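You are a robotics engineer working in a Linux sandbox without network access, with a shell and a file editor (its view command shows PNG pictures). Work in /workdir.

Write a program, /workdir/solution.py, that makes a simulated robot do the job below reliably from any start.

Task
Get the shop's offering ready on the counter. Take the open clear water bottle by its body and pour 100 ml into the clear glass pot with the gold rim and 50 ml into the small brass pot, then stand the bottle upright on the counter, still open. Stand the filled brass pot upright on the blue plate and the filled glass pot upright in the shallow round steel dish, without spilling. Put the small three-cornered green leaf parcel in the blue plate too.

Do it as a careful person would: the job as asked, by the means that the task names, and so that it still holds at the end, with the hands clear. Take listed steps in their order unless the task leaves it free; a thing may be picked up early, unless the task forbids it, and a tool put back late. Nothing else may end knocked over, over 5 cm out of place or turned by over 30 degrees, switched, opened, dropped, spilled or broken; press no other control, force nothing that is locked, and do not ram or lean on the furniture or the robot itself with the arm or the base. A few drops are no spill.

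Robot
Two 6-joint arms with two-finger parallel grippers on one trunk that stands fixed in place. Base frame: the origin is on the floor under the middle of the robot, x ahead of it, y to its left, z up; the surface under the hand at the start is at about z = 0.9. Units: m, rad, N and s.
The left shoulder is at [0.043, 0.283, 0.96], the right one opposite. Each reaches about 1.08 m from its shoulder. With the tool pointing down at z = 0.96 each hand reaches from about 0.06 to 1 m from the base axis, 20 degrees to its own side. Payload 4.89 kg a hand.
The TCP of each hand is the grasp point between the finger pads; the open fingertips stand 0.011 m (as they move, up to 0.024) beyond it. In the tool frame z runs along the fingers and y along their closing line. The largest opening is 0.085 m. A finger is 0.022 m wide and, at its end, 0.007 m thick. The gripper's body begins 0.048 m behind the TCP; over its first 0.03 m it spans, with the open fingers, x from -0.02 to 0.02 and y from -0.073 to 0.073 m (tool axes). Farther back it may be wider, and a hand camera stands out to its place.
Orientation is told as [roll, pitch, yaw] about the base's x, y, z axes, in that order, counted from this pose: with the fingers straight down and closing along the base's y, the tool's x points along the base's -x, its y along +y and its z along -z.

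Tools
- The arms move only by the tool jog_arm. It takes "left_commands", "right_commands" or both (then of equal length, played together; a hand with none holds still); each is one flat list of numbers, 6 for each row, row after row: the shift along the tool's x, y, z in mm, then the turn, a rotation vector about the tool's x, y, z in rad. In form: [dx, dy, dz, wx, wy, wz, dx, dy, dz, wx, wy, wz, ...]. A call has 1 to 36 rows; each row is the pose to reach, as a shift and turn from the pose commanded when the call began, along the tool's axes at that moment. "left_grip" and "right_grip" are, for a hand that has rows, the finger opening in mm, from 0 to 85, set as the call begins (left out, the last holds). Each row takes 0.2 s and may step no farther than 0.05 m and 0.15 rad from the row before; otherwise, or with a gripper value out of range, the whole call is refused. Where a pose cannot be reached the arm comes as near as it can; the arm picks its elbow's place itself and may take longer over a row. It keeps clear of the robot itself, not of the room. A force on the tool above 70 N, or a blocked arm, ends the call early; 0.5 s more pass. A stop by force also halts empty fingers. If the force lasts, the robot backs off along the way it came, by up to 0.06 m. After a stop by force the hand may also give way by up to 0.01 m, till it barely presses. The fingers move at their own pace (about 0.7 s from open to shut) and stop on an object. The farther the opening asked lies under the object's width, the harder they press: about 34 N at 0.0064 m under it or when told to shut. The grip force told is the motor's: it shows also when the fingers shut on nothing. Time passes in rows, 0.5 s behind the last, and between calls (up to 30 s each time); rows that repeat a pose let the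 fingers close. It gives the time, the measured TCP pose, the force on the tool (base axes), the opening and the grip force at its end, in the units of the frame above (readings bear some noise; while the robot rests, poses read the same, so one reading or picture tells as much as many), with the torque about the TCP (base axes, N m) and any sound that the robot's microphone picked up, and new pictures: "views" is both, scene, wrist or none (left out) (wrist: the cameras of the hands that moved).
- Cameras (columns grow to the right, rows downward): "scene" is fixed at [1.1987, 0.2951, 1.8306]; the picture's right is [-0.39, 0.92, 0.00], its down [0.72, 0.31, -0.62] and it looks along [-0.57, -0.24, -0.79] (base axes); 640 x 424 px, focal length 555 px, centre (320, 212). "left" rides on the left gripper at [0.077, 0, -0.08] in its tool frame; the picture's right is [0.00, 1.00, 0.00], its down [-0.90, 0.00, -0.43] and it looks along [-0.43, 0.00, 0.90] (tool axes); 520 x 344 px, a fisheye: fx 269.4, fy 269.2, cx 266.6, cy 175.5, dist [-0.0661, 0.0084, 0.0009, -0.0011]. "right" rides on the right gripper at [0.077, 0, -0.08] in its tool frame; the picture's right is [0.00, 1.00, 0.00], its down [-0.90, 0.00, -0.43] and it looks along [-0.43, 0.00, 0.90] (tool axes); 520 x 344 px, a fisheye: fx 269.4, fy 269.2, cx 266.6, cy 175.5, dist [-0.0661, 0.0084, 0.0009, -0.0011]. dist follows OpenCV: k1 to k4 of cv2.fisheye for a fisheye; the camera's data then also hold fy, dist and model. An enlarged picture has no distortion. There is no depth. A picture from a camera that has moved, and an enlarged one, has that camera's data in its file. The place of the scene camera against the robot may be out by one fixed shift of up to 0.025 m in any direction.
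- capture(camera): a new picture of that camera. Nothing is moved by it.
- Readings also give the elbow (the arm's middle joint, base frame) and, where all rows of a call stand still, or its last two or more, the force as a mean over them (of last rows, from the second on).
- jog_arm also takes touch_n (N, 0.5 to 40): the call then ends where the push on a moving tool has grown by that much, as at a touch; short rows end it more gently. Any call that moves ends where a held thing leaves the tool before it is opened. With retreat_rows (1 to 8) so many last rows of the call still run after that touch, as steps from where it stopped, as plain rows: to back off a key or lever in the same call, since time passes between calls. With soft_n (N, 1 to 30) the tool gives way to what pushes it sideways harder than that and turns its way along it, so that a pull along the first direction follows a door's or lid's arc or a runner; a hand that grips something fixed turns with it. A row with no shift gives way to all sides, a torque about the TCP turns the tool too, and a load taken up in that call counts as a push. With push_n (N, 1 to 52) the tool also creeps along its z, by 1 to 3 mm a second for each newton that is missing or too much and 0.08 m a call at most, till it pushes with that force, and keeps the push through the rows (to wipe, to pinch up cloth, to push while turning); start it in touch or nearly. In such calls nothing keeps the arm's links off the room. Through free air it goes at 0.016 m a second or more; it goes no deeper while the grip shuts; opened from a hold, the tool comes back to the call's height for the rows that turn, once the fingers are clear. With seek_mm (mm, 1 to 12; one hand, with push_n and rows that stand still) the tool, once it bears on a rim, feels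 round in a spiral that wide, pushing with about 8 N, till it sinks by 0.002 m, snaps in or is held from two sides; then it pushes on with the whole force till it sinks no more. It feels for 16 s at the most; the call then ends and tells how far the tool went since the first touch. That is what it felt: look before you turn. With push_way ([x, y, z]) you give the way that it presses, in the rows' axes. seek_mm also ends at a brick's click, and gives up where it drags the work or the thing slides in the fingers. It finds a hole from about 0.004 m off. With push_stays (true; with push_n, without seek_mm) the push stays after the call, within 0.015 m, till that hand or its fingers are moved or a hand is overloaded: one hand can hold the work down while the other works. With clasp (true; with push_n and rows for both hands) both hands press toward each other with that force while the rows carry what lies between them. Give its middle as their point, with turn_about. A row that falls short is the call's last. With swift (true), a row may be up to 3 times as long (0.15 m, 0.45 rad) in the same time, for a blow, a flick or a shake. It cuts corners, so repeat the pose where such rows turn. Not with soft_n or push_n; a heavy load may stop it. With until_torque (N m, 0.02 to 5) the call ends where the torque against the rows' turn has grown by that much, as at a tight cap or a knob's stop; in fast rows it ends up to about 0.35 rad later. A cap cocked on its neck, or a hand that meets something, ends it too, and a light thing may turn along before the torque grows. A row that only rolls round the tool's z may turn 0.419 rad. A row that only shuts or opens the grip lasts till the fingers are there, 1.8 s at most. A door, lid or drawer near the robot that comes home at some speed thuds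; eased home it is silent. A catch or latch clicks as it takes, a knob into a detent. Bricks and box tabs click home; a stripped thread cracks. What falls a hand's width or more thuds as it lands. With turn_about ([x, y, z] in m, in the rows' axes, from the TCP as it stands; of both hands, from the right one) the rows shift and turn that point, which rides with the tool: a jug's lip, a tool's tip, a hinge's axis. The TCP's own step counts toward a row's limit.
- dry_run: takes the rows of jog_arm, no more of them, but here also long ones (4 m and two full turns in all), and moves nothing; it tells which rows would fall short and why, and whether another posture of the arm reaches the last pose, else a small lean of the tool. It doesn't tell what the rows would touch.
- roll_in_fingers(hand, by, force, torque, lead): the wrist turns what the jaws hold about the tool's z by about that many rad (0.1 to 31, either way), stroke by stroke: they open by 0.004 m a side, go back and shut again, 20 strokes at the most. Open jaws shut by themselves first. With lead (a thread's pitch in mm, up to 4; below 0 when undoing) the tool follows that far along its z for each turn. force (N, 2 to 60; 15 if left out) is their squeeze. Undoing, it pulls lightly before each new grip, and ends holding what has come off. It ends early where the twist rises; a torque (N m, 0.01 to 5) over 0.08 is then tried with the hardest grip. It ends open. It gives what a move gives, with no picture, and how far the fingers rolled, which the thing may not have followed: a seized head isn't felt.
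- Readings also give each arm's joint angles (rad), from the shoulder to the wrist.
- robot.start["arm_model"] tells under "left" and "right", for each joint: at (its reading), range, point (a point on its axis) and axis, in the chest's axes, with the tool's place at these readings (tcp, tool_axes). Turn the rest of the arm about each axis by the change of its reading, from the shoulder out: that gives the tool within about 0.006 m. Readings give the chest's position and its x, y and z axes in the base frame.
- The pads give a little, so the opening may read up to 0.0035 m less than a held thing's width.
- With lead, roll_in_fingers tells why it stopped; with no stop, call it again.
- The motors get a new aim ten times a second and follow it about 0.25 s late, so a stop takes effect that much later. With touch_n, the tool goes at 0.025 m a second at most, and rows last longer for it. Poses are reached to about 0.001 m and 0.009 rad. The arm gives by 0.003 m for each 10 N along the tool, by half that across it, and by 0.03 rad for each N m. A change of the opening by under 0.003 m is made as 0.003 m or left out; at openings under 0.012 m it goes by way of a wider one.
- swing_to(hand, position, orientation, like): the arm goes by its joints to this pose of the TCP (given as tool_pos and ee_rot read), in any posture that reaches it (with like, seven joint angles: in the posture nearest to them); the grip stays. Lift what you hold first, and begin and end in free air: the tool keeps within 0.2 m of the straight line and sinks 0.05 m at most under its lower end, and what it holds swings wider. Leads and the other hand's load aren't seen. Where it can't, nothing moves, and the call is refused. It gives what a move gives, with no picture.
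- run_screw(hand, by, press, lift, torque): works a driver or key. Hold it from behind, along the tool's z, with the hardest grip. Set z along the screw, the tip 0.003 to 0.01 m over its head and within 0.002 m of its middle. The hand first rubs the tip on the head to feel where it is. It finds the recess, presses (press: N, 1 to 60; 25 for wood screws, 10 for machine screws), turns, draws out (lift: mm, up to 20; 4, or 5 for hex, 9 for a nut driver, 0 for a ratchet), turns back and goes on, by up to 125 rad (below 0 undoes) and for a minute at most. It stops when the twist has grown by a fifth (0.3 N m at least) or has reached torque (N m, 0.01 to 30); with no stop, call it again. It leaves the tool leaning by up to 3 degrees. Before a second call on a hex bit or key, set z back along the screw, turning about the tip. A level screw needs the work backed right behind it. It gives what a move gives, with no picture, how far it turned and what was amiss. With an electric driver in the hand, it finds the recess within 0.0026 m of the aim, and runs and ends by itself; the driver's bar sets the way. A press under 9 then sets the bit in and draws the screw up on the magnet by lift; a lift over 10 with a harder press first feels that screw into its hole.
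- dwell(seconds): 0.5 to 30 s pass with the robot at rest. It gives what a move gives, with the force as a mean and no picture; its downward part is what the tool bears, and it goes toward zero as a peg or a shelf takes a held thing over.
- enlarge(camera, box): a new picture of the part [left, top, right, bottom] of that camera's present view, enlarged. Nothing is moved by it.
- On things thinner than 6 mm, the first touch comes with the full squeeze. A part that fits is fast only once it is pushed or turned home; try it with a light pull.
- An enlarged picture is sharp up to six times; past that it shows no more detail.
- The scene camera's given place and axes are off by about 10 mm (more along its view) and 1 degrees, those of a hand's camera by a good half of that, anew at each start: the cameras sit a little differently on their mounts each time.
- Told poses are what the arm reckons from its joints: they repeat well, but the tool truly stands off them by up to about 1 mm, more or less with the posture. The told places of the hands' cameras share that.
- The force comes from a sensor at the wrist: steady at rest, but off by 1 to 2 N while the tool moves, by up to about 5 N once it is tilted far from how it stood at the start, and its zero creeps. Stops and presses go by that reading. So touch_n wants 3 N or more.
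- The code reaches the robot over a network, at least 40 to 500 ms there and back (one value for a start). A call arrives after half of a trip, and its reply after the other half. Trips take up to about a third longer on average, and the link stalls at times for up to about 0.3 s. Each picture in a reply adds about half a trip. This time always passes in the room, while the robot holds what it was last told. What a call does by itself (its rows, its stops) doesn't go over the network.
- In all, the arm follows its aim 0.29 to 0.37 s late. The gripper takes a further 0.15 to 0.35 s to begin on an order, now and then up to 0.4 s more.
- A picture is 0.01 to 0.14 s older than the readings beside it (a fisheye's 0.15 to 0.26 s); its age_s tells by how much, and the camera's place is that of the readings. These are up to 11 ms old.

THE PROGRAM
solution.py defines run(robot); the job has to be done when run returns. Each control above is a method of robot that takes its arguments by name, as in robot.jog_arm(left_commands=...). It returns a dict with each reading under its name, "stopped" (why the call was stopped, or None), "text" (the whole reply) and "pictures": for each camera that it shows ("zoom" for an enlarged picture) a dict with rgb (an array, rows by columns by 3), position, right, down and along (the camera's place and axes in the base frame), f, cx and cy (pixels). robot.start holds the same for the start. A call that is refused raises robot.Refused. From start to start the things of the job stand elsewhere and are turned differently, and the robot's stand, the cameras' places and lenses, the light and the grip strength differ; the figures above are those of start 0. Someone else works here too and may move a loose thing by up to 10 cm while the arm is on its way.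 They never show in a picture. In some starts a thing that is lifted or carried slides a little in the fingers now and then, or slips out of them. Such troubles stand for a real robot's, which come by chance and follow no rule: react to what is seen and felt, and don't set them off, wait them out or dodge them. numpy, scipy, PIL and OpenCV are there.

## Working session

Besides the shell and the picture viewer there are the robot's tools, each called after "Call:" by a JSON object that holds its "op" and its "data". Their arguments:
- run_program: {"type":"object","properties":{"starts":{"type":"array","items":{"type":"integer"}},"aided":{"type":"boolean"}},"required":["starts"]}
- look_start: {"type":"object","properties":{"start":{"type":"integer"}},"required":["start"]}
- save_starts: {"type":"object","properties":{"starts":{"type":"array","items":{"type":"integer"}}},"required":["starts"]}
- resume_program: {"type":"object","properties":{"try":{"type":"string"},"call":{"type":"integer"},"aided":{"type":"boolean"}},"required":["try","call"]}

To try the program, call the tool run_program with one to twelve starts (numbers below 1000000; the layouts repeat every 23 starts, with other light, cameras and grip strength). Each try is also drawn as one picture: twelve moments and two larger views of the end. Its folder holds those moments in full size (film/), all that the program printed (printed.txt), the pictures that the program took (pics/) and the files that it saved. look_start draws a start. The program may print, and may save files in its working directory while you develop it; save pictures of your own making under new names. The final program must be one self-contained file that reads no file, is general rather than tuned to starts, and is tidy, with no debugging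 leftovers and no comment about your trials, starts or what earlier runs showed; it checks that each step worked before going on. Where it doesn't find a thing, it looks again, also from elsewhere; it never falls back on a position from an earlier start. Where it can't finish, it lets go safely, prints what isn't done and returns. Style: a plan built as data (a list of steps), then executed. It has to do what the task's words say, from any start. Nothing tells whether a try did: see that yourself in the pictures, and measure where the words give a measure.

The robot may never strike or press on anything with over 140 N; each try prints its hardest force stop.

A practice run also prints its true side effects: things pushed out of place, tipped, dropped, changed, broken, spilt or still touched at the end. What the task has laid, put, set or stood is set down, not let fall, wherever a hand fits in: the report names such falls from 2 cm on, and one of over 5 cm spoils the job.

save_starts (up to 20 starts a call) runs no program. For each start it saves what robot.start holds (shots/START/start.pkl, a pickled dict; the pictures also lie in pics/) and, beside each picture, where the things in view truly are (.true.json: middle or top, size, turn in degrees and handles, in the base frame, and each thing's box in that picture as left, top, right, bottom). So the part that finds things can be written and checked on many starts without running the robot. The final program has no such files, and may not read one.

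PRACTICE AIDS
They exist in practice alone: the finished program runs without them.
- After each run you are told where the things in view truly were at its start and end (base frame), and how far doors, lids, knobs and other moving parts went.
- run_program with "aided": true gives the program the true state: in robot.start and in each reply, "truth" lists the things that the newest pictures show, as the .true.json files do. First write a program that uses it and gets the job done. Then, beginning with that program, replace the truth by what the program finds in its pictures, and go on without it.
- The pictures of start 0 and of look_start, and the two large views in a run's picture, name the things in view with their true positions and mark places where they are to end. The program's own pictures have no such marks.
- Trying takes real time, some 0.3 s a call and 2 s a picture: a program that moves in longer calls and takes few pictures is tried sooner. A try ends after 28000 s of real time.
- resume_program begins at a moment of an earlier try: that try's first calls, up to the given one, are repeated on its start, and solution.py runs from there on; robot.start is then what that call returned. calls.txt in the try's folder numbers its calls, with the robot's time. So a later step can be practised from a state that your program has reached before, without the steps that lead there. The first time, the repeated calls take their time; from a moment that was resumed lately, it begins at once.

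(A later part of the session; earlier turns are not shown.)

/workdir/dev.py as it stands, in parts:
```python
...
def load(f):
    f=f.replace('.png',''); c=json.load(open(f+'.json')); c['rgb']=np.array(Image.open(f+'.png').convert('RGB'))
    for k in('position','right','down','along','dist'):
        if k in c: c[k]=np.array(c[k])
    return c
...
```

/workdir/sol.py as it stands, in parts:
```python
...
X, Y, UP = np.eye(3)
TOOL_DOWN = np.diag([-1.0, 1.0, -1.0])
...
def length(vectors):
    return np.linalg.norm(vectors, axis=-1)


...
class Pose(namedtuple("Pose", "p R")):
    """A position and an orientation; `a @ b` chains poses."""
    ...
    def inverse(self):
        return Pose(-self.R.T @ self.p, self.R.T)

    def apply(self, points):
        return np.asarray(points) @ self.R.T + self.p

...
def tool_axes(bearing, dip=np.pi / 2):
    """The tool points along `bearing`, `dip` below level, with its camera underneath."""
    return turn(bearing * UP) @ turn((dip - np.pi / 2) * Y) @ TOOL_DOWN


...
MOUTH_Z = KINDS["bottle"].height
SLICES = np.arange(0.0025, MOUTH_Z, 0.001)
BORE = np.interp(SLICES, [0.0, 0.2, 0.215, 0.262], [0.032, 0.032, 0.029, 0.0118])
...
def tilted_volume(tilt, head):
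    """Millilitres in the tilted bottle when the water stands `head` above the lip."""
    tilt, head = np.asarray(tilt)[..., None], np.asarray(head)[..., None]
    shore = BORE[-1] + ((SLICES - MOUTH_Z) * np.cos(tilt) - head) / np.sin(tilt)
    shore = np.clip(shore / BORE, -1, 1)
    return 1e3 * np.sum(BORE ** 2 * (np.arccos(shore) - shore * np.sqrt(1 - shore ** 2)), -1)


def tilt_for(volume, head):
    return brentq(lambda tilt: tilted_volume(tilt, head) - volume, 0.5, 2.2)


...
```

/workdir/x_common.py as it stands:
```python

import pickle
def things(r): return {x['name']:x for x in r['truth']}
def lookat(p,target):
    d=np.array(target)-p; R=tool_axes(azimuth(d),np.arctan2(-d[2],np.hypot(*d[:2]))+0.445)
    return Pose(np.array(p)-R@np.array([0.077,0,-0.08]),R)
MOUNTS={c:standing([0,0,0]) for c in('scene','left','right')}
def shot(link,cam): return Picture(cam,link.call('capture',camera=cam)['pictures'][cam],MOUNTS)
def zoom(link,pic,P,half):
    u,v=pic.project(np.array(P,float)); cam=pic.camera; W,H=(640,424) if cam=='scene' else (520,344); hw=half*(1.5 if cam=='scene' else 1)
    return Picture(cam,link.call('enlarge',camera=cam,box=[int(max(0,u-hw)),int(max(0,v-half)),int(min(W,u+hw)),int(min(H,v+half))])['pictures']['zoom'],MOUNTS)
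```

Call:
{"op": "run_program", "data": {"starts": [0,23,46,69,92,115,138,161], "aided": true}}

```text
start 0: the program ran to its end; ended at 200 s after 73 calls; force stops 0; side effects: none; picture: runs/008_start0/film.png
truly, at the start (base frame, m): water bottle middle [0.647, 0.05, 1.041], turned -74.0 degrees; glass pot middle [0.683, -0.223, 0.934], turned 20.0 degrees; brass pot middle [0.74, 0.186, 0.93], turned 148.0 degrees; counter top top [0.823, 0.05, 0.9], turned -90.0 degrees; blue plate middle [0.714, 0.422, 0.913], turned -95.0 degrees; parts dish middle [0.668, -0.387, 0.911], turned -117.0 degrees; leaf parcel middle [0.533, 0.241, 0.91], turned 128.0 degrees
truly, at the end (base frame, m): water bottle middle [0.648, 0.05, 1.041], turned -81.0 degrees; glass pot middle [0.668, -0.387, 0.938], turned 25.0 degrees; brass pot middle [0.75, 0.422, 0.934], turned 154.0 degrees; counter top top [0.823, 0.05, 0.9], turned -90.0 degrees; blue plate middle [0.714, 0.422, 0.913], turned -95.0 degrees; parts dish middle [0.668, -0.387, 0.911], turned -117.0 degrees; leaf parcel middle [0.691, 0.413, 0.914], turned 120.0 degrees; precision screwdriver middle [0.867, -0.415, 0.905], turned 0.0 degrees; small silver reel spool middle [0.922, 0.38, 0.962], turned -103.0 degrees; small silver reel rotor middle [0.923, 0.368, 0.946], turned to -0.0 degrees (shut 0.0, open 360.0); grease brush middle [0.873, -0.449, 0.905], turned -2.0 degrees; small silver reel bail middle [0.942, 0.392, 0.959], turned to -0.0 degrees (shut 0.0, open 118.0); small silver reel middle [0.894, 0.364, 0.938], turned -103.0 degrees; old toothbrush middle [0.88, -0.505, 0.908], turned 2.0 degrees; small silver reel crank middle [0.928, 0.385, 0.913], turned to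 -0.0 degrees (shut 0.0, open 360.0); small silver reel grip middle [0.937, 0.426, 0.913], turned to 0.0 degrees (shut 0.0, open 360.0)
truly, parts that move: large silver reel bail turns from 0 (shut) to 118 (open) degrees: -0 at the start, -0 to -0 on the way, -0 at the end; medium silver reel rotor turns from 0 (shut) to 360 (open) degrees: -0 at the start, -0 to -0 on the way, -0 at the end; large silver reel rotor turns from 0 (shut) to 360 (open) degrees: 0 at the start, 0 to 0 on the way, 0 at the end; medium silver reel bail turns from 0 (shut) to 118 (open) degrees: -0 at the start, -0 to -0 on the way, -0 at the end; small silver reel rotor turns from 0 (shut) to 360 (open) degrees: -0 at the start, -0 to -0 on the way, -0 at the end; small silver reel crank turns from 0 (shut) to 360 (open) degrees: -0 at the start, -0 to -0 on the way, -0 at the end; small silver reel grip turns from 0 (shut) to 360 (open) degrees: 0 at the start, 0 to 0 on the way, 0 at the end; bronze reel rotor turns from 0 (shut) to 360 (open) degrees: -0 at the start, -0 to -0 on the way, -0 at the end

start 23: the program ran to its end; ended at 181 s after 73 calls; force stops 0; side effects: none; picture: runs/008_start23/film.png
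truly, at the start (base frame, m): water bottle middle [0.647, 0.05, 1.041], turned -74.0 degrees; glass pot middle [0.683, -0.223, 0.934], turned 20.0 degrees; brass pot middle [0.74, 0.186, 0.93], turned 148.0 degrees; counter top top [0.823, 0.05, 0.9], turned -90.0 degrees; blue plate middle [0.714, 0.422, 0.913], turned -95.0 degrees; parts dish middle [0.668, -0.387, 0.911], turned -117.0 degrees; leaf parcel middle [0.533, 0.241, 0.91], turned 128.0 degrees
truly, at the end (base frame, m): water bottle middle [0.649, 0.05, 1.041], turned -74.0 degrees; glass pot middle [0.669, -0.387, 0.938], turned 22.0 degrees; brass pot middle [0.75, 0.422, 0.934], turned 148.0 degrees; counter top top [0.823, 0.05, 0.9], turned -90.0 degrees; blue plate middle [0.714, 0.422, 0.913], turned -95.0 degrees; parts dish middle [0.668, -0.387, 0.911], turned -117.0 degrees; leaf parcel middle [0.682, 0.416, 0.916], turned 128.0 degrees; precision screwdriver middle [0.867, -0.415, 0.905], turned 0.0 degrees; small silver reel spool middle [0.922, 0.38, 0.962], turned -103.0 degrees; grease brush middle [0.873, -0.449, 0.905], turned -2.0 degrees; small silver reel rotor middle [0.923, 0.368, 0.946], turned to -0.0 degrees (shut 0.0, open 360.0); small silver reel bail middle [0.942, 0.392, 0.959], turned to -0.0 degrees (shut 0.0, open 118.0); small silver reel middle [0.894, 0.364, 0.938], turned -103.0 degrees; old toothbrush middle [0.88, -0.505, 0.908], turned 2.0 degrees; small silver reel crank middle [0.928, 0.385, 0.913], turned to -0.0 degrees (shut 0.0, open 360.0); small silver reel grip middle [0.937, 0.426, 0.913], turned to 0.0 degrees (shut 0.0, open 360.0)
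truly, parts that move: large silver reel bail turns from 0 (shut) to 118 (open) degrees: -0 at the start, -0 to -0 on the way, -0 at the end; medium silver reel rotor turns from 0 (shut) to 360 (open) degrees: -0 at the start, -0 to -0 on the way, -0 at the end; large silver reel rotor turns from 0 (shut) to 360 (open) degrees: 0 at the start, 0 to 0 on the way, 0 at the end; medium silver reel bail turns from 0 (shut) to 118 (open) degrees: -0 at the start, -0 to -0 on the way, -0 at the end; small silver reel rotor turns from 0 (shut) to 360 (open) degrees: -0 at the start, -0 to -0 on the way, -0 at the end; small silver reel bail turns from 0 (shut) to 118 (open) degrees: -0 at the start, -0 to -0 on the way, -0 at the end; small silver reel crank turns from 0 (shut) to 360 (open) degrees: -0 at the start, -0 to -0 on the way, -0 at the end; small silver reel grip turns from 0 (shut) to 360 (open) degrees: 0 at the start, 0 to 0 on the way, 0 at the end

start 46: the program ran to its end; ended at 172 s after 69 calls; force stops 0; side effects: none; picture: runs/008_start46/film.png
truly, at the start (base frame, m): water bottle middle [0.647, 0.05, 1.041], turned -74.0 degrees; glass pot middle [0.683, -0.223, 0.934], turned 20.0 degrees; brass pot middle [0.74, 0.186, 0.93], turned 148.0 degrees; counter top top [0.823, 0.05, 0.9], turned -90.0 degrees; blue plate middle [0.714, 0.422, 0.913], turned -95.0 degrees; parts dish middle [0.668, -0.387, 0.911], turned -117.0 degrees; leaf parcel middle [0.533, 0.241, 0.91], turned 128.0 degrees
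truly, at the end (base frame, m): water bottle middle [0.649, 0.049, 1.041], turned -85.0 degrees; glass pot middle [0.669, -0.387, 0.938], turned 26.0 degrees; brass pot middle [0.748, 0.422, 0.934], turned 148.0 degrees; counter top top [0.823, 0.05, 0.9], turned -90.0 degrees; blue plate middle [0.714, 0.422, 0.913], turned -95.0 degrees; parts dish middle [0.668, -0.387, 0.911], turned -117.0 degrees; leaf parcel middle [0.581, 0.232, 0.909], turned 90.0 degrees; precision screwdriver middle [0.867, -0.415, 0.905], turned 0.0 degrees; grease brush middle [0.873, -0.449, 0.905], turned -2.0 degrees; old toothbrush middle [0.88, -0.505, 0.908], turned 2.0 degrees
truly, parts that move: large silver reel bail turns from 0 (shut) to 118 (open) degrees: -0 at the start, -0 to -0 on the way, -0 at the end; medium silver reel rotor turns from 0 (shut) to 360 (open) degrees: -0 at the start, -0 to -0 on the way, -0 at the end; large silver reel rotor turns from 0 (shut) to 360 (open) degrees: 0 at the start, 0 to 0 on the way, 0 at the end; medium silver reel bail turns from 0 (shut) to 118 (open) degrees: -0 at the start, -0 to -0 on the way, -0 at the end; small silver reel rotor turns from 0 (shut) to 360 (open) degrees: -0 at the start, -0 to -0 on the way, -0 at the end; small silver reel bail turns from 0 (shut) to 118 (open) degrees: -0 at the start, -0 to -0 on the way, -0 at the end; small silver reel crank turns from 0 (shut) to 360 (open) degrees: -0 at the start, -0 to -0 on the way, -0 at the end; small silver reel grip turns from 0 (shut) to 360 (open) degrees: 0 at the start, 0 to 0 on the way, 0 at the end
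TROUBLE left|leaf parcel stopped in row 9 (left hand): the held thing left the tool; the commanded pose is now the measured one

start 69: the program ran to its end; ended at 186 s after 73 calls; force stops 0; side effects: none; picture: runs/008_start69/film.png
truly, at the start (base frame, m): water bottle middle [0.647, 0.05, 1.041], turned -74.0 degrees; glass pot middle [0.683, -0.223, 0.934], turned 20.0 degrees; brass pot middle [0.74, 0.186, 0.93], turned 148.0 degrees; counter top top [0.823, 0.05, 0.9], turned -90.0 degrees; blue plate middle [0.714, 0.422, 0.913], turned -95.0 degrees; parts dish middle [0.668, -0.387, 0.911], turned -117.0 degrees; leaf parcel middle [0.533, 0.241, 0.91], turned 128.0 degrees
truly, at the end (base frame, m): water bottle middle [0.65, 0.05, 1.041], turned -75.0 degrees; glass pot middle [0.668, -0.387, 0.938], turned 22.0 degrees; brass pot middle [0.808, 0.197, 0.93], turned 146.0 degrees; counter top top [0.823, 0.05, 0.9], turned -90.0 degrees; blue plate middle [0.714, 0.422, 0.913], turned -95.0 degrees; parts dish middle [0.668, -0.387, 0.911], turned -117.0 degrees; leaf parcel middle [0.693, 0.414, 0.914], turned 119.0 degrees; precision screwdriver middle [0.867, -0.415, 0.905], turned 0.0 degrees; small silver reel spool middle [0.922, 0.38, 0.962], turned -103.0 degrees; grease brush middle [0.873, -0.449, 0.905], turned -2.0 degrees; small silver reel rotor middle [0.923, 0.368, 0.946], turned to -0.0 degrees (shut 0.0, open 360.0); small silver reel bail middle [0.942, 0.392, 0.959], turned to -0.0 degrees (shut 0.0, open 118.0); small silver reel middle [0.894, 0.364, 0.938], turned -103.0 degrees; old toothbrush middle [0.88, -0.505, 0.908], turned 2.0 degrees; small silver reel crank middle [0.928, 0.385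, 0.913], turned to -0.0 degrees (shut 0.0, open 360.0); small silver reel grip middle [0.937, 0.426, 0.913], turned to 0.0 degrees (shut 0.0, open 360.0)
truly, parts that move: large silver reel bail turns from 0 (shut) to 118 (open) degrees: -0 at the start, -0 to -0 on the way, -0 at the end; medium silver reel rotor turns from 0 (shut) to 360 (open) degrees: -0 at the start, -0 to -0 on the way, -0 at the end; large silver reel rotor turns from 0 (shut) to 360 (open) degrees: 0 at the start, 0 to 0 on the way, 0 at the end; medium silver reel bail turns from 0 (shut) to 118 (open) degrees: -0 at the start, -0 to -0 on the way, -0 at the end; small silver reel rotor turns from 0 (shut) to 360 (open) degrees: -0 at the start, -0 to -0 on the way, -0 at the end; small silver reel bail turns from 0 (shut) to 118 (open) degrees: -0 at the start, -0 to -0 on the way, -0 at the end; small silver reel crank turns from 0 (shut) to 360 (open) degrees: -0 at the start, -0 to -0 on the way, -0 at the end; small silver reel grip turns from 0 (shut) to 360 (open) degrees: 0 at the start, 0 to 0 on the way, 0 at the end

start 92: the program ran to its end; ended at 200 s after 73 calls; force stops 0; side effects: none; picture: runs/008_start92/film.png
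truly, at the start (base frame, m): water bottle middle [0.647, 0.05, 1.041], turned -74.0 degrees; glass pot middle [0.683, -0.223, 0.934], turned 20.0 degrees; brass pot middle [0.74, 0.186, 0.93], turned 148.0 degrees; counter top top [0.823, 0.051, 0.9], turned -90.0 degrees; blue plate middle [0.714, 0.422, 0.913], turned -95.0 degrees; parts dish middle [0.668, -0.387, 0.911], turned -117.0 degrees; leaf parcel middle [0.533, 0.242, 0.91], turned 128.0 degrees
truly, at the end (base frame, m): water bottle middle [0.648, 0.051, 1.041], turned -74.0 degrees; glass pot middle [0.669, -0.387, 0.938], turned 21.0 degrees; brass pot middle [0.749, 0.422, 0.934], turned 147.0 degrees; counter top top [0.823, 0.051, 0.9], turned -90.0 degrees; blue plate middle [0.714, 0.422, 0.913], turned -95.0 degrees; parts dish middle [0.668, -0.387, 0.911], turned -117.0 degrees; leaf parcel middle [0.683, 0.416, 0.916], turned 128.0 degrees; precision screwdriver middle [0.867, -0.415, 0.905], turned 0.0 degrees; small silver reel spool middle [0.922, 0.381, 0.962], turned -103.0 degrees; grease brush middle [0.874, -0.448, 0.905], turned -2.0 degrees; small silver reel rotor middle [0.923, 0.368, 0.946], turned to -0.0 degrees (shut 0.0, open 360.0); small silver reel bail middle [0.941, 0.393, 0.959], turned to -0.0 degrees (shut 0.0, open 118.0); small silver reel middle [0.894, 0.364, 0.938], turned -103.0 degrees; old toothbrush middle [0.88, -0.505, 0.908], turned 2.0 degrees; small silver reel crank middle [0.928, 0.385, 0.913], turned to -0.0 degrees (shut 0.0, open 360.0); small silver reel grip middle [0.937, 0.427, 0.913], turned to 0.0 degrees (shut 0.0, open 360.0)
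truly, parts that move: large silver reel bail turns from 0 (shut) to 118 (open) degrees: -0 at the start, -0 to -0 on the way, -0 at the end; medium silver reel rotor turns from 0 (shut) to 360 (open) degrees: -0 at the start, -0 to -0 on the way, -0 at the end; large silver reel rotor turns from 0 (shut) to 360 (open) degrees: 0 at the start, 0 to 0 on the way, 0 at the end; medium silver reel bail turns from 0 (shut) to 118 (open) degrees: -0 at the start, -0 to -0 on the way, -0 at the end; small silver reel rotor turns from 0 (shut) to 360 (open) degrees: -0 at the start, -0 to -0 on the way, -0 at the end; small silver reel bail turns from 0 (shut) to 118 (open) degrees: -0 at the start, -0 to -0 on the way, -0 at the end; small silver reel crank turns from 0 (shut) to 360 (open) degrees: -0 at the start, -0 to -0 on the way, -0 at the end; small silver reel grip turns from 0 (shut) to 360 (open) degrees: 0 at the start, 0 to 0 on the way, 0 at the end

start 115: the program ran to its end; ended at 178 s after 73 calls; force stops 0; side effects: none; picture: runs/008_start115/film.png
truly, at the start (base frame, m): water bottle middle [0.647, 0.05, 1.041], turned -74.0 degrees; glass pot middle [0.683, -0.223, 0.934], turned 20.0 degrees; brass pot middle [0.74, 0.186, 0.93], turned 148.0 degrees; counter top top [0.823, 0.051, 0.9], turned -90.0 degrees; blue plate middle [0.714, 0.422, 0.913], turned -95.0 degrees; parts dish middle [0.668, -0.387, 0.911], turned -117.0 degrees; leaf parcel middle [0.533, 0.242, 0.91], turned 128.0 degrees; bottle cap middle [0.77, -0.05, 0.908], turned -90.0 degrees
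truly, at the end (base frame, m): water bottle middle [0.668, 0.057, 1.041], turned -74.0 degrees; glass pot middle [0.668, -0.387, 0.938], turned 21.0 degrees; brass pot middle [0.749, 0.422, 0.934], turned 148.0 degrees; counter top top [0.823, 0.051, 0.9], turned -90.0 degrees; blue plate middle [0.714, 0.422, 0.913], turned -95.0 degrees; parts dish middle [0.668, -0.387, 0.911], turned -117.0 degrees; leaf parcel middle [0.692, 0.415, 0.914], turned 122.0 degrees; precision screwdriver middle [0.867, -0.415, 0.905], turned 0.0 degrees; small silver reel spool middle [0.922, 0.381, 0.962], turned -103.0 degrees; grease brush middle [0.874, -0.448, 0.905], turned -2.0 degrees; small silver reel rotor middle [0.923, 0.368, 0.946], turned to -0.0 degrees (shut 0.0, open 360.0); small silver reel bail middle [0.941, 0.393, 0.959], turned to -0.0 degrees (shut 0.0, open 118.0); small silver reel middle [0.894, 0.364, 0.938], turned -103.0 degrees; old toothbrush middle [0.88, -0.505, 0.908], turned 2.0 degrees; small silver reel crank middle [0.928, 0.385, 0.913], turned to -0.0 degrees (shut 0.0, open 360.0); small silver reel grip middle [0.937, 0.427, 0.913], turned to 0.0 degrees (shut 0.0, open 360.0)
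truly, parts that move: large silver reel bail turns from 0 (shut) to 118 (open) degrees: -0 at the start, -0 to -0 on the way, -0 at the end; medium silver reel rotor turns from 0 (shut) to 360 (open) degrees: -0 at the start, -0 to -0 on the way, -0 at the end; large silver reel rotor turns from 0 (shut) to 360 (open) degrees: 0 at the start, 0 to 0 on the way, 0 at the end; medium silver reel bail turns from 0 (shut) to 118 (open) degrees: -0 at the start, -0 to -0 on the way, -0 at the end; small silver reel rotor turns from 0 (shut) to 360 (open) degrees: -0 at the start, -0 to -0 on the way, -0 at the end; small silver reel bail turns from 0 (shut) to 118 (open) degrees: -0 at the start, -0 to -0 on the way, -0 at the end; small silver reel crank turns from 0 (shut) to 360 (open) degrees: -0 at the start, -0 to -0 on the way, -0 at the end; small silver reel grip turns from 0 (shut) to 360 (open) degrees: 0 at the start, 0 to 0 on the way, 0 at the end

start 138: the program ran to its end; ended at 190 s after 73 calls; force stops 0; side effects: none; picture: runs/008_start138/film.png
truly, at the start (base frame, m): water bottle middle [0.647, 0.05, 1.041], turned -74.0 degrees; glass pot middle [0.683, -0.223, 0.934], turned 20.0 degrees; brass pot middle [0.74, 0.186, 0.93], turned 148.0 degrees; counter top top [0.823, 0.05, 0.9], turned -90.0 degrees; blue plate middle [0.714, 0.422, 0.913], turned -95.0 degrees; parts dish middle [0.668, -0.387, 0.911], turned -117.0 degrees; leaf parcel middle [0.533, 0.241, 0.91], turned 128.0 degrees
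truly, at the end (base frame, m): water bottle middle [0.648, 0.05, 1.041], turned -74.0 degrees; glass pot middle [0.669, -0.387, 0.938], turned 22.0 degrees; brass pot middle [0.75, 0.422, 0.934], turned 148.0 degrees; counter top top [0.823, 0.05, 0.9], turned -90.0 degrees; blue plate middle [0.714, 0.422, 0.913], turned -95.0 degrees; parts dish middle [0.668, -0.387, 0.911], turned -117.0 degrees; leaf parcel middle [0.684, 0.417, 0.916], turned 128.0 degrees; precision screwdriver middle [0.867, -0.415, 0.905], turned 0.0 degrees; small silver reel spool middle [0.922, 0.38, 0.962], turned -103.0 degrees; grease brush middle [0.873, -0.449, 0.905], turned -2.0 degrees; small silver reel rotor middle [0.923, 0.368, 0.946], turned to -0.0 degrees (shut 0.0, open 360.0); small silver reel bail middle [0.942, 0.392, 0.959], turned to -0.0 degrees (shut 0.0, open 118.0); small silver reel middle [0.894, 0.364, 0.938], turned -103.0 degrees; old toothbrush middle [0.88, -0.505, 0.908], turned 2.0 degrees; small silver reel crank middle [0.928, 0.385, 0.913], turned to -0.0 degrees (shut 0.0, open 360.0); bronze reel bail middle [0.901, 0.648, 1.0], turned to -0.0 degrees (shut 0.0, open 118.0)
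truly, parts that move: large silver reel bail turns from 0 (shut) to 118 (open) degrees: -0 at the start, -0 to -0 on the way, -0 at the end; medium silver reel rotor turns from 0 (shut) to 360 (open) degrees: -0 at the start, -0 to -0 on the way, -0 at the end; large silver reel rotor turns from 0 (shut) to 360 (open) degrees: 0 at the start, 0 to 0 on the way, 0 at the end; medium silver reel bail turns from 0 (shut) to 118 (open) degrees: -0 at the start, -0 to -0 on the way, -0 at the end; small silver reel rotor turns from 0 (shut) to 360 (open) degrees: -0 at the start, -0 to -0 on the way, -0 at the end; small silver reel bail turns from 0 (shut) to 118 (open) degrees: -0 at the start, -0 to -0 on the way, -0 at the end; small silver reel crank turns from 0 (shut) to 360 (open) degrees: -0 at the start, -0 to -0 on the way, -0 at the end; bronze reel rotor turns from 0 (shut) to 360 (open) degrees: -0 at the start, -0 to -0 on the way, -0 at the end

start 161: the program ran to its end; ended at 194 s after 73 calls; force stops 0; side effects: none; picture: runs/008_start161/film.png
truly, at the start (base frame, m): water bottle middle [0.647, 0.05, 1.041], turned -74.0 degrees; glass pot middle [0.683, -0.223, 0.934], turned 20.0 degrees; brass pot middle [0.74, 0.186, 0.93], turned 148.0 degrees; counter top top [0.823, 0.051, 0.9], turned -90.0 degrees; blue plate middle [0.714, 0.422, 0.913], turned -95.0 degrees; parts dish middle [0.668, -0.387, 0.911], turned -117.0 degrees; leaf parcel middle [0.533, 0.242, 0.91], turned 128.0 degrees; bottle cap middle [0.77, -0.05, 0.908], turned -90.0 degrees
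truly, at the end (base frame, m): water bottle middle [0.648, 0.051, 1.041], turned -74.0 degrees; glass pot middle [0.668, -0.387, 0.938], turned 21.0 degrees; brass pot middle [0.749, 0.421, 0.934], turned 148.0 degrees; counter top top [0.823, 0.051, 0.9], turned -90.0 degrees; blue plate middle [0.714, 0.422, 0.913], turned -95.0 degrees; parts dish middle [0.668, -0.387, 0.911], turned -117.0 degrees; leaf parcel middle [0.683, 0.415, 0.916], turned 127.0 degrees; precision screwdriver middle [0.867, -0.415, 0.905], turned 0.0 degrees; small silver reel spool middle [0.922, 0.381, 0.962], turned -103.0 degrees; grease brush middle [0.874, -0.448, 0.905], turned -2.0 degrees; small silver reel rotor middle [0.923, 0.368, 0.946], turned to -0.0 degrees (shut 0.0, open 360.0); small silver reel bail middle [0.941, 0.393, 0.959], turned to -0.0 degrees (shut 0.0, open 118.0); small silver reel middle [0.894, 0.364, 0.938], turned -103.0 degrees; old toothbrush middle [0.88, -0.505, 0.908], turned 2.0 degrees; small silver reel crank middle [0.928, 0.385, 0.913], turned to -0.0 degrees (shut 0.0, open 360.0); small silver reel grip middle [0.937, 0.427, 0.913], turned to 0.0 degrees (shut 0.0, open 360.0)
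truly, parts that move: large silver reel bail turns from 0 (shut) to 118 (open) degrees: -0 at the start, -0 to -0 on the way, -0 at the end; medium silver reel rotor turns from 0 (shut) to 360 (open) degrees: -0 at the start, -0 to -0 on the way, -0 at the end; large silver reel rotor turns from 0 (shut) to 360 (open) degrees: 0 at the start, 0 to 0 on the way, 0 at the end; medium silver reel bail turns from 0 (shut) to 118 (open) degrees: -0 at the start, -0 to -0 on the way, -0 at the end; small silver reel rotor turns from 0 (shut) to 360 (open) degrees: -0 at the start, -0 to -0 on the way, -0 at the end; small silver reel bail turns from 0 (shut) to 118 (open) degrees: -0 at the start, -0 to -0 on the way, -0 at the end; small silver reel crank turns from 0 (shut) to 360 (open) degrees: -0 at the start, -0 to -0 on the way, -0 at the end; small silver reel grip turns from 0 (shut) to 360 (open) degrees: 0 at the start, 0 to 0 on the way, 0 at the end
```

```bash
cd /workdir
cat > t6.py <<'EOF'
from sol import *
import pickle,glob,sys
for f in sorted(glob.glob(sys.argv[1]+'*/log.pkl')):
    log=pickle.load(open(f,'rb')); print(f); last=None; lt=None; seen={}
    for tag,c,r in log:
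        T={x['name']:x for x in r['truth']}
        for n in('water bottle','glass pot','brass pot','blue plate','parts dish','leaf parcel'):
            if n in T:
                p=np.array(T[n]['centre'])
                if n in seen and n not in tag and n not in (lt or '') and length(p-seen[n])>.01: print('   MOVED',n,r['time'],tag,seen[n],p)
                seen[n]=p
        if tag!=lt: last=None; t0=r['time']
        lt=tag
        if not tag: continue
        s,n=tag.split('|')
        if n not in T: continue
        P=Pose(np.array(r[s+'_tool_pos']),Rotation.from_euler('xyz',r[s+'_ee_rot']).as_matrix()@TOOL_DOWN)
        rel=P.inverse().apply(T[n]['centre'])*1e3; tilt=T[n]['tilt']-(np.degrees(np.arccos(np.clip((P.R@tool_axes(0,np.radians(22)).T@UP)[2],-1,1))) if 'bottle' in n else 0)
        v=np.r_[rel,tilt,T[n]['yaw']]
        if last is None or np.abs(v-last)[:4].max()>1.6 :
            print(f"  {n[:6]} t+{r['time']-t0:5.1f} {c[:3]} z={P.p[2]:.3f}",v.round(0),r[s+'_grip_width'],r[s+'_grip_force'],(r['stopped'] or '')[:50]); last=v
EOF
python3 t6.py runs/008
```

```text
runs/008_start0/log.pkl
  water  t+  0.0 jog z=1.016 [-26.  -0.  -6.  -0. -74.] 0.0645 33.1 
  water  t+ 14.2 jog z=1.105 [-23.   0.  -6.   0. -74.] 0.0645 32.5 
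  water  t+ 41.9 dwe z=1.105 [-22.   0.  -6.  -0. -77.] 0.064 30.5 
  glass  t+  0.0 jog z=0.973 [-0. -1. 39.  0. 22.] 0.0628 33.7 
  brass  t+  0.0 jog z=0.943 [ -0.   0.  13.   0. 148.] 0.0575 33.7 
  brass  t+ 21.1 jog z=0.993 [ -2.  -1.  11.   0. 154.] 0.0565 30.4 
  leaf p t+  0.0 jog z=0.929 [ -8.   2.  18.   4. 128.] 0.0395 33.0 
  leaf p t+  2.3 jog z=0.973 [ -8.   3.  20.   9. 128.] 0.0372 33.3 
  leaf p t+ 30.1 jog z=0.942 [-18.   9.  28.   0. 120.] 0.07 0.1 
runs/008_start115/log.pkl
  water  t+  0.0 jog z=1.016 [-26.   0.  -7.  -0. -75.] 0.0657 19.6 
  water  t+ 33.7 jog z=1.105 [-22.  -1. -12. -12. -74.] 0.0653 20.0 
  water  t+ 41.7 jog z=1.105 [-22.   0. -13.  12. -74.] 0.0653 19.8 
  glass  t+  0.0 jog z=0.973 [ 0.  0. 38.  0. 21.] 0.0634 19.6 
  brass  t+  0.0 jog z=0.943 [  0.  -0.  13.   0. 148.] 0.0578 19.5 
  leaf p t+  0.0 jog z=0.928 [ -9.   2.  17.   2. 127.] 0.0399 19.9 
  leaf p t+  1.9 jog z=0.974 [ -9.   3.  22.  12. 128.] 0.036 19.0 
  leaf p t+ 27.1 jog z=0.940 [-16.  10.  26.   0. 122.] 0.07 0.1 
runs/008_start138/log.pkl
  water  t+  0.0 jog z=1.015 [-27.   0.  -5.  -0. -74.] 0.0648 30.8 
  glass  t+  0.0 jog z=0.973 [-1. -0. 39.  0. 21.] 0.0629 31.1 
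  brass  t+  0.0 jog z=0.943 [ -0.  -0.  13.   0. 148.] 0.0575 31.6 
  leaf p t+  0.0 jog z=0.929 [ -9.   2.  18.   3. 128.] 0.0392 31.2 
  leaf p t+  2.2 jog z=0.972 [ -9.   3.  20.  10. 128.] 0.0368 31.5 
  leaf p t+ 28.4 jog z=0.941 [ -9.   5.  25.  10. 128.] 0.0704 0.1 
runs/008_start161/log.pkl
  water  t+  0.0 jog z=1.015 [-27.  -0.  -5.  -0. -75.] 0.0649 26.4 
  glass  t+  0.0 jog z=0.972 [-0.  0. 38.  0. 21.] 0.0637 25.6 
  brass  t+  0.0 jog z=0.943 [ -0.  -0.  13.   0. 148.] 0.0575 26.7 
  leaf p t+  0.0 jog z=0.928 [ -9.   2.  18.   3. 128.] 0.0405 26.0 
  leaf p t+  2.3 jog z=0.973 [ -9.   2.  19.   7. 128.] 0.0384 26.5 
  leaf p t+ 29.4 jog z=0.941 [-11.   3.  25.  10. 127.] 0.0699 0.1 
runs/008_start23/log.pkl
  water  t+  0.0 jog z=1.015 [-25.   0.  -6.  -0. -74.] 0.0647 26.5 
  glass  t+  0.0 jog z=0.972 [-0. -0. 38.  0. 21.] 0.0635 25.5 
  brass  t+  0.0 jog z=0.943 [ -1.   0.  13.   0. 148.] 0.0577 26.4 
  leaf p t+  0.0 jog z=0.929 [ -7.   2.  18.   3. 128.] 0.0397 26.2 
  leaf p t+  1.9 jog z=0.973 [ -7.   2.  19.   7. 128.] 0.0377 26.2 
  leaf p t+ 27.3 jog z=0.942 [ -9.   4.  26.  11. 128.] 0.0705 0.2 
runs/008_start46/log.pkl
  water  t+  0.0 jog z=1.016 [-25.   1.  -5.  -0. -75.] 0.065 26.2 
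  water  t+ 21.6 jog z=1.105 [-21.   0.  -3.  -0. -81.] 0.0642 25.5 
  water  t+ 34.8 jog z=1.105 [-19.   1.  -3.  -1. -78.] 0.0635 24.1 
  water  t+ 43.0 jog z=1.105 [-19.   0.  -3.   1. -84.] 0.0635 23.9 
  glass  t+  0.0 jog z=0.973 [-0.  0. 39.  0. 21.] 0.0631 26.3 
  brass  t+  0.0 jog z=0.943 [  1.   0.  13.   0. 148.] 0.0578 26.6 
  leaf p t+  0.0 jog z=0.929 [ -9.   2.  18.   2. 128.] 0.0399 26.4 
  leaf p t+  2.0 jog z=0.974 [ -9.   3.  21.   8. 128.] 0.0372 26.8 
  leaf p t+ 10.3 jog z=0.976 [-44.  28.  67. 176.  88.] 0.0262 0.0 stopped in row 9 (left hand): the held thing left 
runs/008_start69/log.pkl
  water  t+  0.0 jog z=1.015 [-27.  -1.  -5.  -0. -75.] 0.0653 23.0 
  glass  t+  0.0 jog z=0.973 [ 0. -1. 39.  0. 22.] 0.0632 23.8 
   MOVED brass pot 110.4  [0.74  0.186 0.93 ] [0.808 0.197 0.93 ]
  brass  t+  0.0 jog z=0.944 [-68.  11.  14.   0. 146.] 0.0 17.7 
  brass  t+  1.4 jog z=0.994 [-68.  12.  63.   0. 146.] 0.0 17.6 
  brass  t+  4.1 jog z=0.993 [ -59. -226.   63.    0.  146.] 0.0 18.3 
  brass  t+ 10.6 jog z=0.993 [-67.  11.  62.   0. 146.] 0.0 18.0 
  brass  t+ 13.3 jog z=0.993 [ -59. -225.   62.    0.  146.] 0.0 17.7 
  brass  t+ 19.8 jog z=0.993 [-68.  11.  63.   0. 146.] 0.0 17.6 
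  brass  t+ 22.5 jog z=0.994 [ -58. -225.   64.    0.  146.] 0.0 18.1 
  brass  t+ 23.9 jog z=0.968 [ -58. -225.   38.    0.  146.] 0.0 17.3 
  brass  t+ 27.7 jog z=0.937 [ -58. -225.    7.    0.  146.] 0.0 18.3 
  leaf p t+  0.0 jog z=0.929 [ -8.   1.  18.   3. 128.] 0.04 23.7 
  leaf p t+  2.0 jog z=0.973 [ -9.   3.  21.  11. 128.] 0.0368 23.4 
  leaf p t+ 27.9 jog z=0.942 [-17.  11.  28.   0. 119.] 0.0705 0.0 
runs/008_start92/log.pkl
  water  t+  0.0 jog z=1.015 [-26.  -0.  -6.  -0. -74.] 0.0653 20.3 
  glass  t+  0.0 jog z=0.972 [-1.  0. 38.  0. 21.] 0.0639 20.5 
  brass  t+  0.0 jog z=0.943 [  1.  -1.  13.   0. 148.] 0.0575 20.6 
  leaf p t+  0.0 jog z=0.929 [ -9.   2.  18.   3. 128.] 0.0405 20.4 
  leaf p t+  2.2 jog z=0.974 [ -9.   3.  19.   7. 128.] 0.0377 20.3 
  leaf p t+ 28.0 jog z=0.939 [-10.   3.  20.  10. 127.] 0.0377 20.5 stopped in row 9 (left hand): the force on the too
  leaf p t+ 30.4 jog z=0.939 [-10.   4.  23.  10. 128.] 0.0704 0.0 
```

```bash
cd /workdir && cat > t7.py <<'EOF'
from sol import *
def com(V,t):
    h=brentq(lambda h:tilted_volume(t,h)-V,-.3,.1)
    s=np.clip((BORE[-1]+((SLICES-MOUTH_Z)*np.cos(t)-h)/np.sin(t))/BORE,-1,1)
    a=BORE**2*(np.arccos(s)-s*np.sqrt(1-s*s)); mx=2/3*BORE**3*(1-s*s)**1.5
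    return mx.sum()/a.sum(),(a*SLICES).sum()/a.sum()
for H in(.085,.1,.115):
  for V in (280,430,620):
    o=[]
    for d in (15,30,45,60,70,80,np.degrees(tilt_for(V,.005))):
        t=np.radians(d); x,z=com(V,t); o.append(V*.00981*(x*np.cos(t)+(z-H)*np.sin(t))+.4*(.13-H)*np.sin(t))
    print(H,V,np.round(o,3),round(d,1))
EOF
python3 t7.py; python3 - <<'EOF'
import pickle,numpy as np
for s in (115,92,0):
    log=pickle.load(open(f'/workdir/runs/008_start{s}/log.pkl','rb'))
    print(s)
    for tag,c,r in log[3:21]:
        b=[x for x in r['truth'] if x['name']=='water bottle'][0]
        print('  ',r['time'],c[:3],np.round(r['right_ee_rot'],2)[1],r['right_force'],r['right_moment'],b['tilt'],b['yaw'])
    if s==92: break
EOF
```

```text
0.085 280 [-0.021 -0.041 -0.055 -0.061 -0.049  0.004  0.105] 89.8
0.085 430 [-0.011 -0.02  -0.027 -0.026 -0.012  0.046  0.119] 86.3
0.085 620 [0.028 0.054 0.078 0.099 0.115 0.145 0.151] 81.0
0.1 280 [-0.033 -0.064 -0.089 -0.102 -0.093 -0.043  0.058] 89.8
0.1 430 [-0.029 -0.055 -0.076 -0.086 -0.077 -0.022  0.05 ] 86.3
0.1 620 [0.003 0.006 0.009 0.015 0.023 0.049 0.055] 81.0
0.115 280 [-0.046 -0.088 -0.122 -0.143 -0.137 -0.089  0.011] 89.8
0.115 430 [-0.047 -0.09  -0.125 -0.146 -0.142 -0.091 -0.02 ] 86.3
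0.115 620 [-0.022 -0.043 -0.06  -0.069 -0.068 -0.046 -0.041] 81.0
115
   8.3 jog -1.19 [-0.6, 0.0, -0.5] [0.08, -0.09, -0.05] 0 -74.0
   10.4 jog -1.19 [-0.5, 0.1, -0.2] [0.06, -0.07, 0.0] 0 -75.0
   11.7 jog -1.18 [0.1, 0.2, -5.5] [0.08, -0.05, -0.05] 1 -74.0
   13.4 jog -1.18 [-0.8, 1.4, -5.2] [-0.02, -0.08, -0.24] 1 -74.0
   18.0 dwe -1.18 [-0.9, 1.5, -5.3] [-0.02, -0.08, -0.25] 1 -74.0
   19.7 jog -1.19 [0.0, 0.4, -5.1] [0.05, -0.01, -0.1] 0 -74.0
   23.3 jog -0.08 [-0.2, -0.2, -5.0] [0.08, -0.16, 0.0] 63 -74.0
   27.9 dwe -0.08 [-0.4, -0.1, -4.9] [0.07, -0.21, 0.0] 63 -74.0
   31.4 jog -1.18 [-0.3, 0.6, -5.0] [0.03, 0.01, -0.11] 1 -74.0
   32.7 jog -1.19 [-0.7, 0.2, -5.8] [0.09, -0.13, -0.08] 1 -74.0
   34.4 jog -1.18 [-0.7, 0.8, -5.4] [0.04, -0.07, -0.15] 1 -75.0
   38.9 dwe -1.18 [-0.6, 0.6, -5.4] [0.03, -0.07, -0.12] 1 -75.0
   40.6 jog -1.19 [-0.4, 0.4, -5.5] [0.07, -0.09, -0.1] 1 -74.0
   44.1 jog -0.09 [-0.1, 0.0, -4.8] [0.03, -0.14, -0.01] 51 -74.0
   48.6 dwe -0.09 [-0.1, -0.4, -4.8] [0.09, -0.14, -0.01] 51 -74.0
   52.1 jog -1.19 [-1.0, 0.2, -5.3] [0.06, -0.06, -0.1] 12 -74.0
   53.4 jog -1.19 [-0.8, 0.5, -5.0] [0.02, 0.0, -0.11] 12 -74.0
   54.7 jog -1.19 [-0.3, 0.3, -5.6] [0.06, -0.06, -0.08] 12 -74.0
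92
   9.6 jog -1.18 [0.2, -0.9, -0.4] [0.0, -0.03, 0.16] 0 -74.0
   11.8 jog -1.19 [0.2, -1.3, -0.3] [0.03, -0.03, 0.17] 0 -74.0
   13.6 jog -1.18 [0.7, -0.3, -5.9] [-0.05, 0.04, 0.09] 0 -74.0
   15.5 jog -1.18 [0.2, 0.2, -6.1] [-0.06, 0.0, 0.02] 1 -74.0
   20.4 dwe -1.18 [-0.1, -0.4, -6.3] [-0.02, -0.05, 0.07] 1 -74.0
   22.4 jog -1.19 [0.1, -0.4, -5.6] [-0.06, 0.03, 0.07] 0 -74.0
   26.2 jog -0.09 [-0.9, 0.5, -5.7] [-0.05, -0.22, 0.01] 63 -73.0
   31.0 dwe -0.09 [-1.2, 0.6, -5.9] [-0.06, -0.27, 0.01] 63 -73.0
   34.8 jog -1.18 [0.5, -0.2, -6.3] [-0.04, -0.03, 0.06] 0 -74.0
   36.4 jog -1.19 [0.5, -0.6, -5.2] [-0.06, 0.1, 0.13] 0 -74.0
   38.4 jog -1.18 [0.6, 0.4, -5.9] [-0.09, 0.04, 0.01] 0 -74.0
   43.2 dwe -1.18 [0.6, 0.3, -5.9] [-0.08, 0.04, 0.03] 0 -74.0
   45.2 jog -1.19 [1.3, -0.1, -5.3] [-0.08, 0.14, 0.09] 0 -74.0
   49.0 jog -0.09 [0.0, 0.2, -5.8] [0.01, -0.12, 0.01] 63 -74.0
   53.8 dwe -0.08 [-0.5, 0.4, -6.6] [-0.02, -0.2, 0.01] 63 -73.0
   57.7 jog -1.18 [0.2, 0.4, -5.8] [-0.08, 0.04, 0.0] 0 -74.0
   59.3 jog -1.19 [0.8, 0.2, -5.9] [-0.08, 0.05, 0.04] 0 -74.0
   60.9 jog -1.19 [0.3, -0.1, -6.1] [-0.05, -0.01, 0.07] 0 -74.0
```

```bash
cd /workdir && cat > t8.py <<'EOF'
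from sol import *
import pickle,glob,json
D=[]
for s,off in((23,0),(46,0)):
    for e in pickle.load(open(f'runs/007_start{s}/log.pkl','rb')):
        if e[0]=='pour' and len(e[6])>10: D.append(e)
hs=np.linspace(0,.02,81)
def weir(h):
    r=.0118; y=np.linspace(0,1,41)[1:]-1/80; yy=h[:,None]*y; return (2*np.sqrt(np.maximum(yy*(2*r-yy),0))*np.sqrt(2*9.81*(h[:,None]-yy))).mean(1)*h*1e6
def sim(th,E,Q,ts):
    Vs=tilted_volume(th,hs); V=Vs[0]+E; out=[]; T=np.arange(0,ts[-1]+.1,.02)
    for t in T: out.append(V-Vs[0]); V-=.02*np.interp(V,Vs,Q)
    return np.interp(ts,T,out)
for name,law,x0 in (('weir',lambda x:x[0]*weir(hs),[.6]),('pow',lambda x:x[0]*(hs/.005)**x[1],[10,2])):
    def res(x):
        o=[]
        for k,e in enumerate(D):
            rec=np.array(e[6][1:]); ts=rec[:,0]-rec[0,0]
            o+=list(-sim(e[3],x[2*k],law(x[4:]),ts)+x[2*k+1]-rec[:,1]/.00981)
        return np.array(o)
    r=least_squares(res,[140,-400,100,-560]+x0); print(name,r.x.round(2),r.fun.std().round(2)); print(r.fun.round(1))
print(weir(np.array([.002,.004,.005,.006,.008,.01])))
# scene visibility
miss={}
for d in sorted(glob.glob('shots/*')):
    t=json.load(open(glob.glob(d+'/pics/*scene.true.json')[0])); t=t['things'] if isinstance(t,dict) else t
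    n={x['name'] for x in t}
    for k in('water bottle','glass pot','brass pot','blue plate','parts dish','leaf parcel'):
        if k not in n: miss.setdefault(k,[]).append(d[6:])
print(miss)
c=np.array([json.load(open(glob.glob(d+'/pics/*_scene.json')[0]))['position'] for d in glob.glob('shots/*')]); print(c.min(0),c.max(0))
EOF
python3 t8.py
```

```text
weir [ 160.45 -386.87  105.86 -546.71    0.93] 1.75
[-0.9  0.6  0.8  1.9 -0.2  0.1 -0.5 -0.5 -1.4  0.1  2.5  2.2 -1.8 -2.
 -0.1 -0.7 -0.2  2.6  0.5 -2.5 -3.  -0.6 -0.4  0.4  0.3 -0.2 -4.5 -1.6
  1.   3.7  2.1  2.4]
pow [ 145.94 -400.06   93.22 -559.8    15.96    1.5 ] 1.59
[ 0.4 -0.9 -0.6  1.2 -0.3  0.4  0.2  0.3 -0.6  0.7  3.   2.4 -1.8 -2.2
 -0.6 -1.4 -0.6  2.2  0.6 -2.  -2.3  0.3  0.4  1.1  0.9  0.2 -4.5 -1.8
  0.6  2.9  1.1  1. ]
[ 2.09438806  8.18840916 12.64326356 17.98522242 31.16780694 47.39465024]
{}
[ 0.6778 -0.983   1.5706] [1.4342 0.832  2.2141]
```

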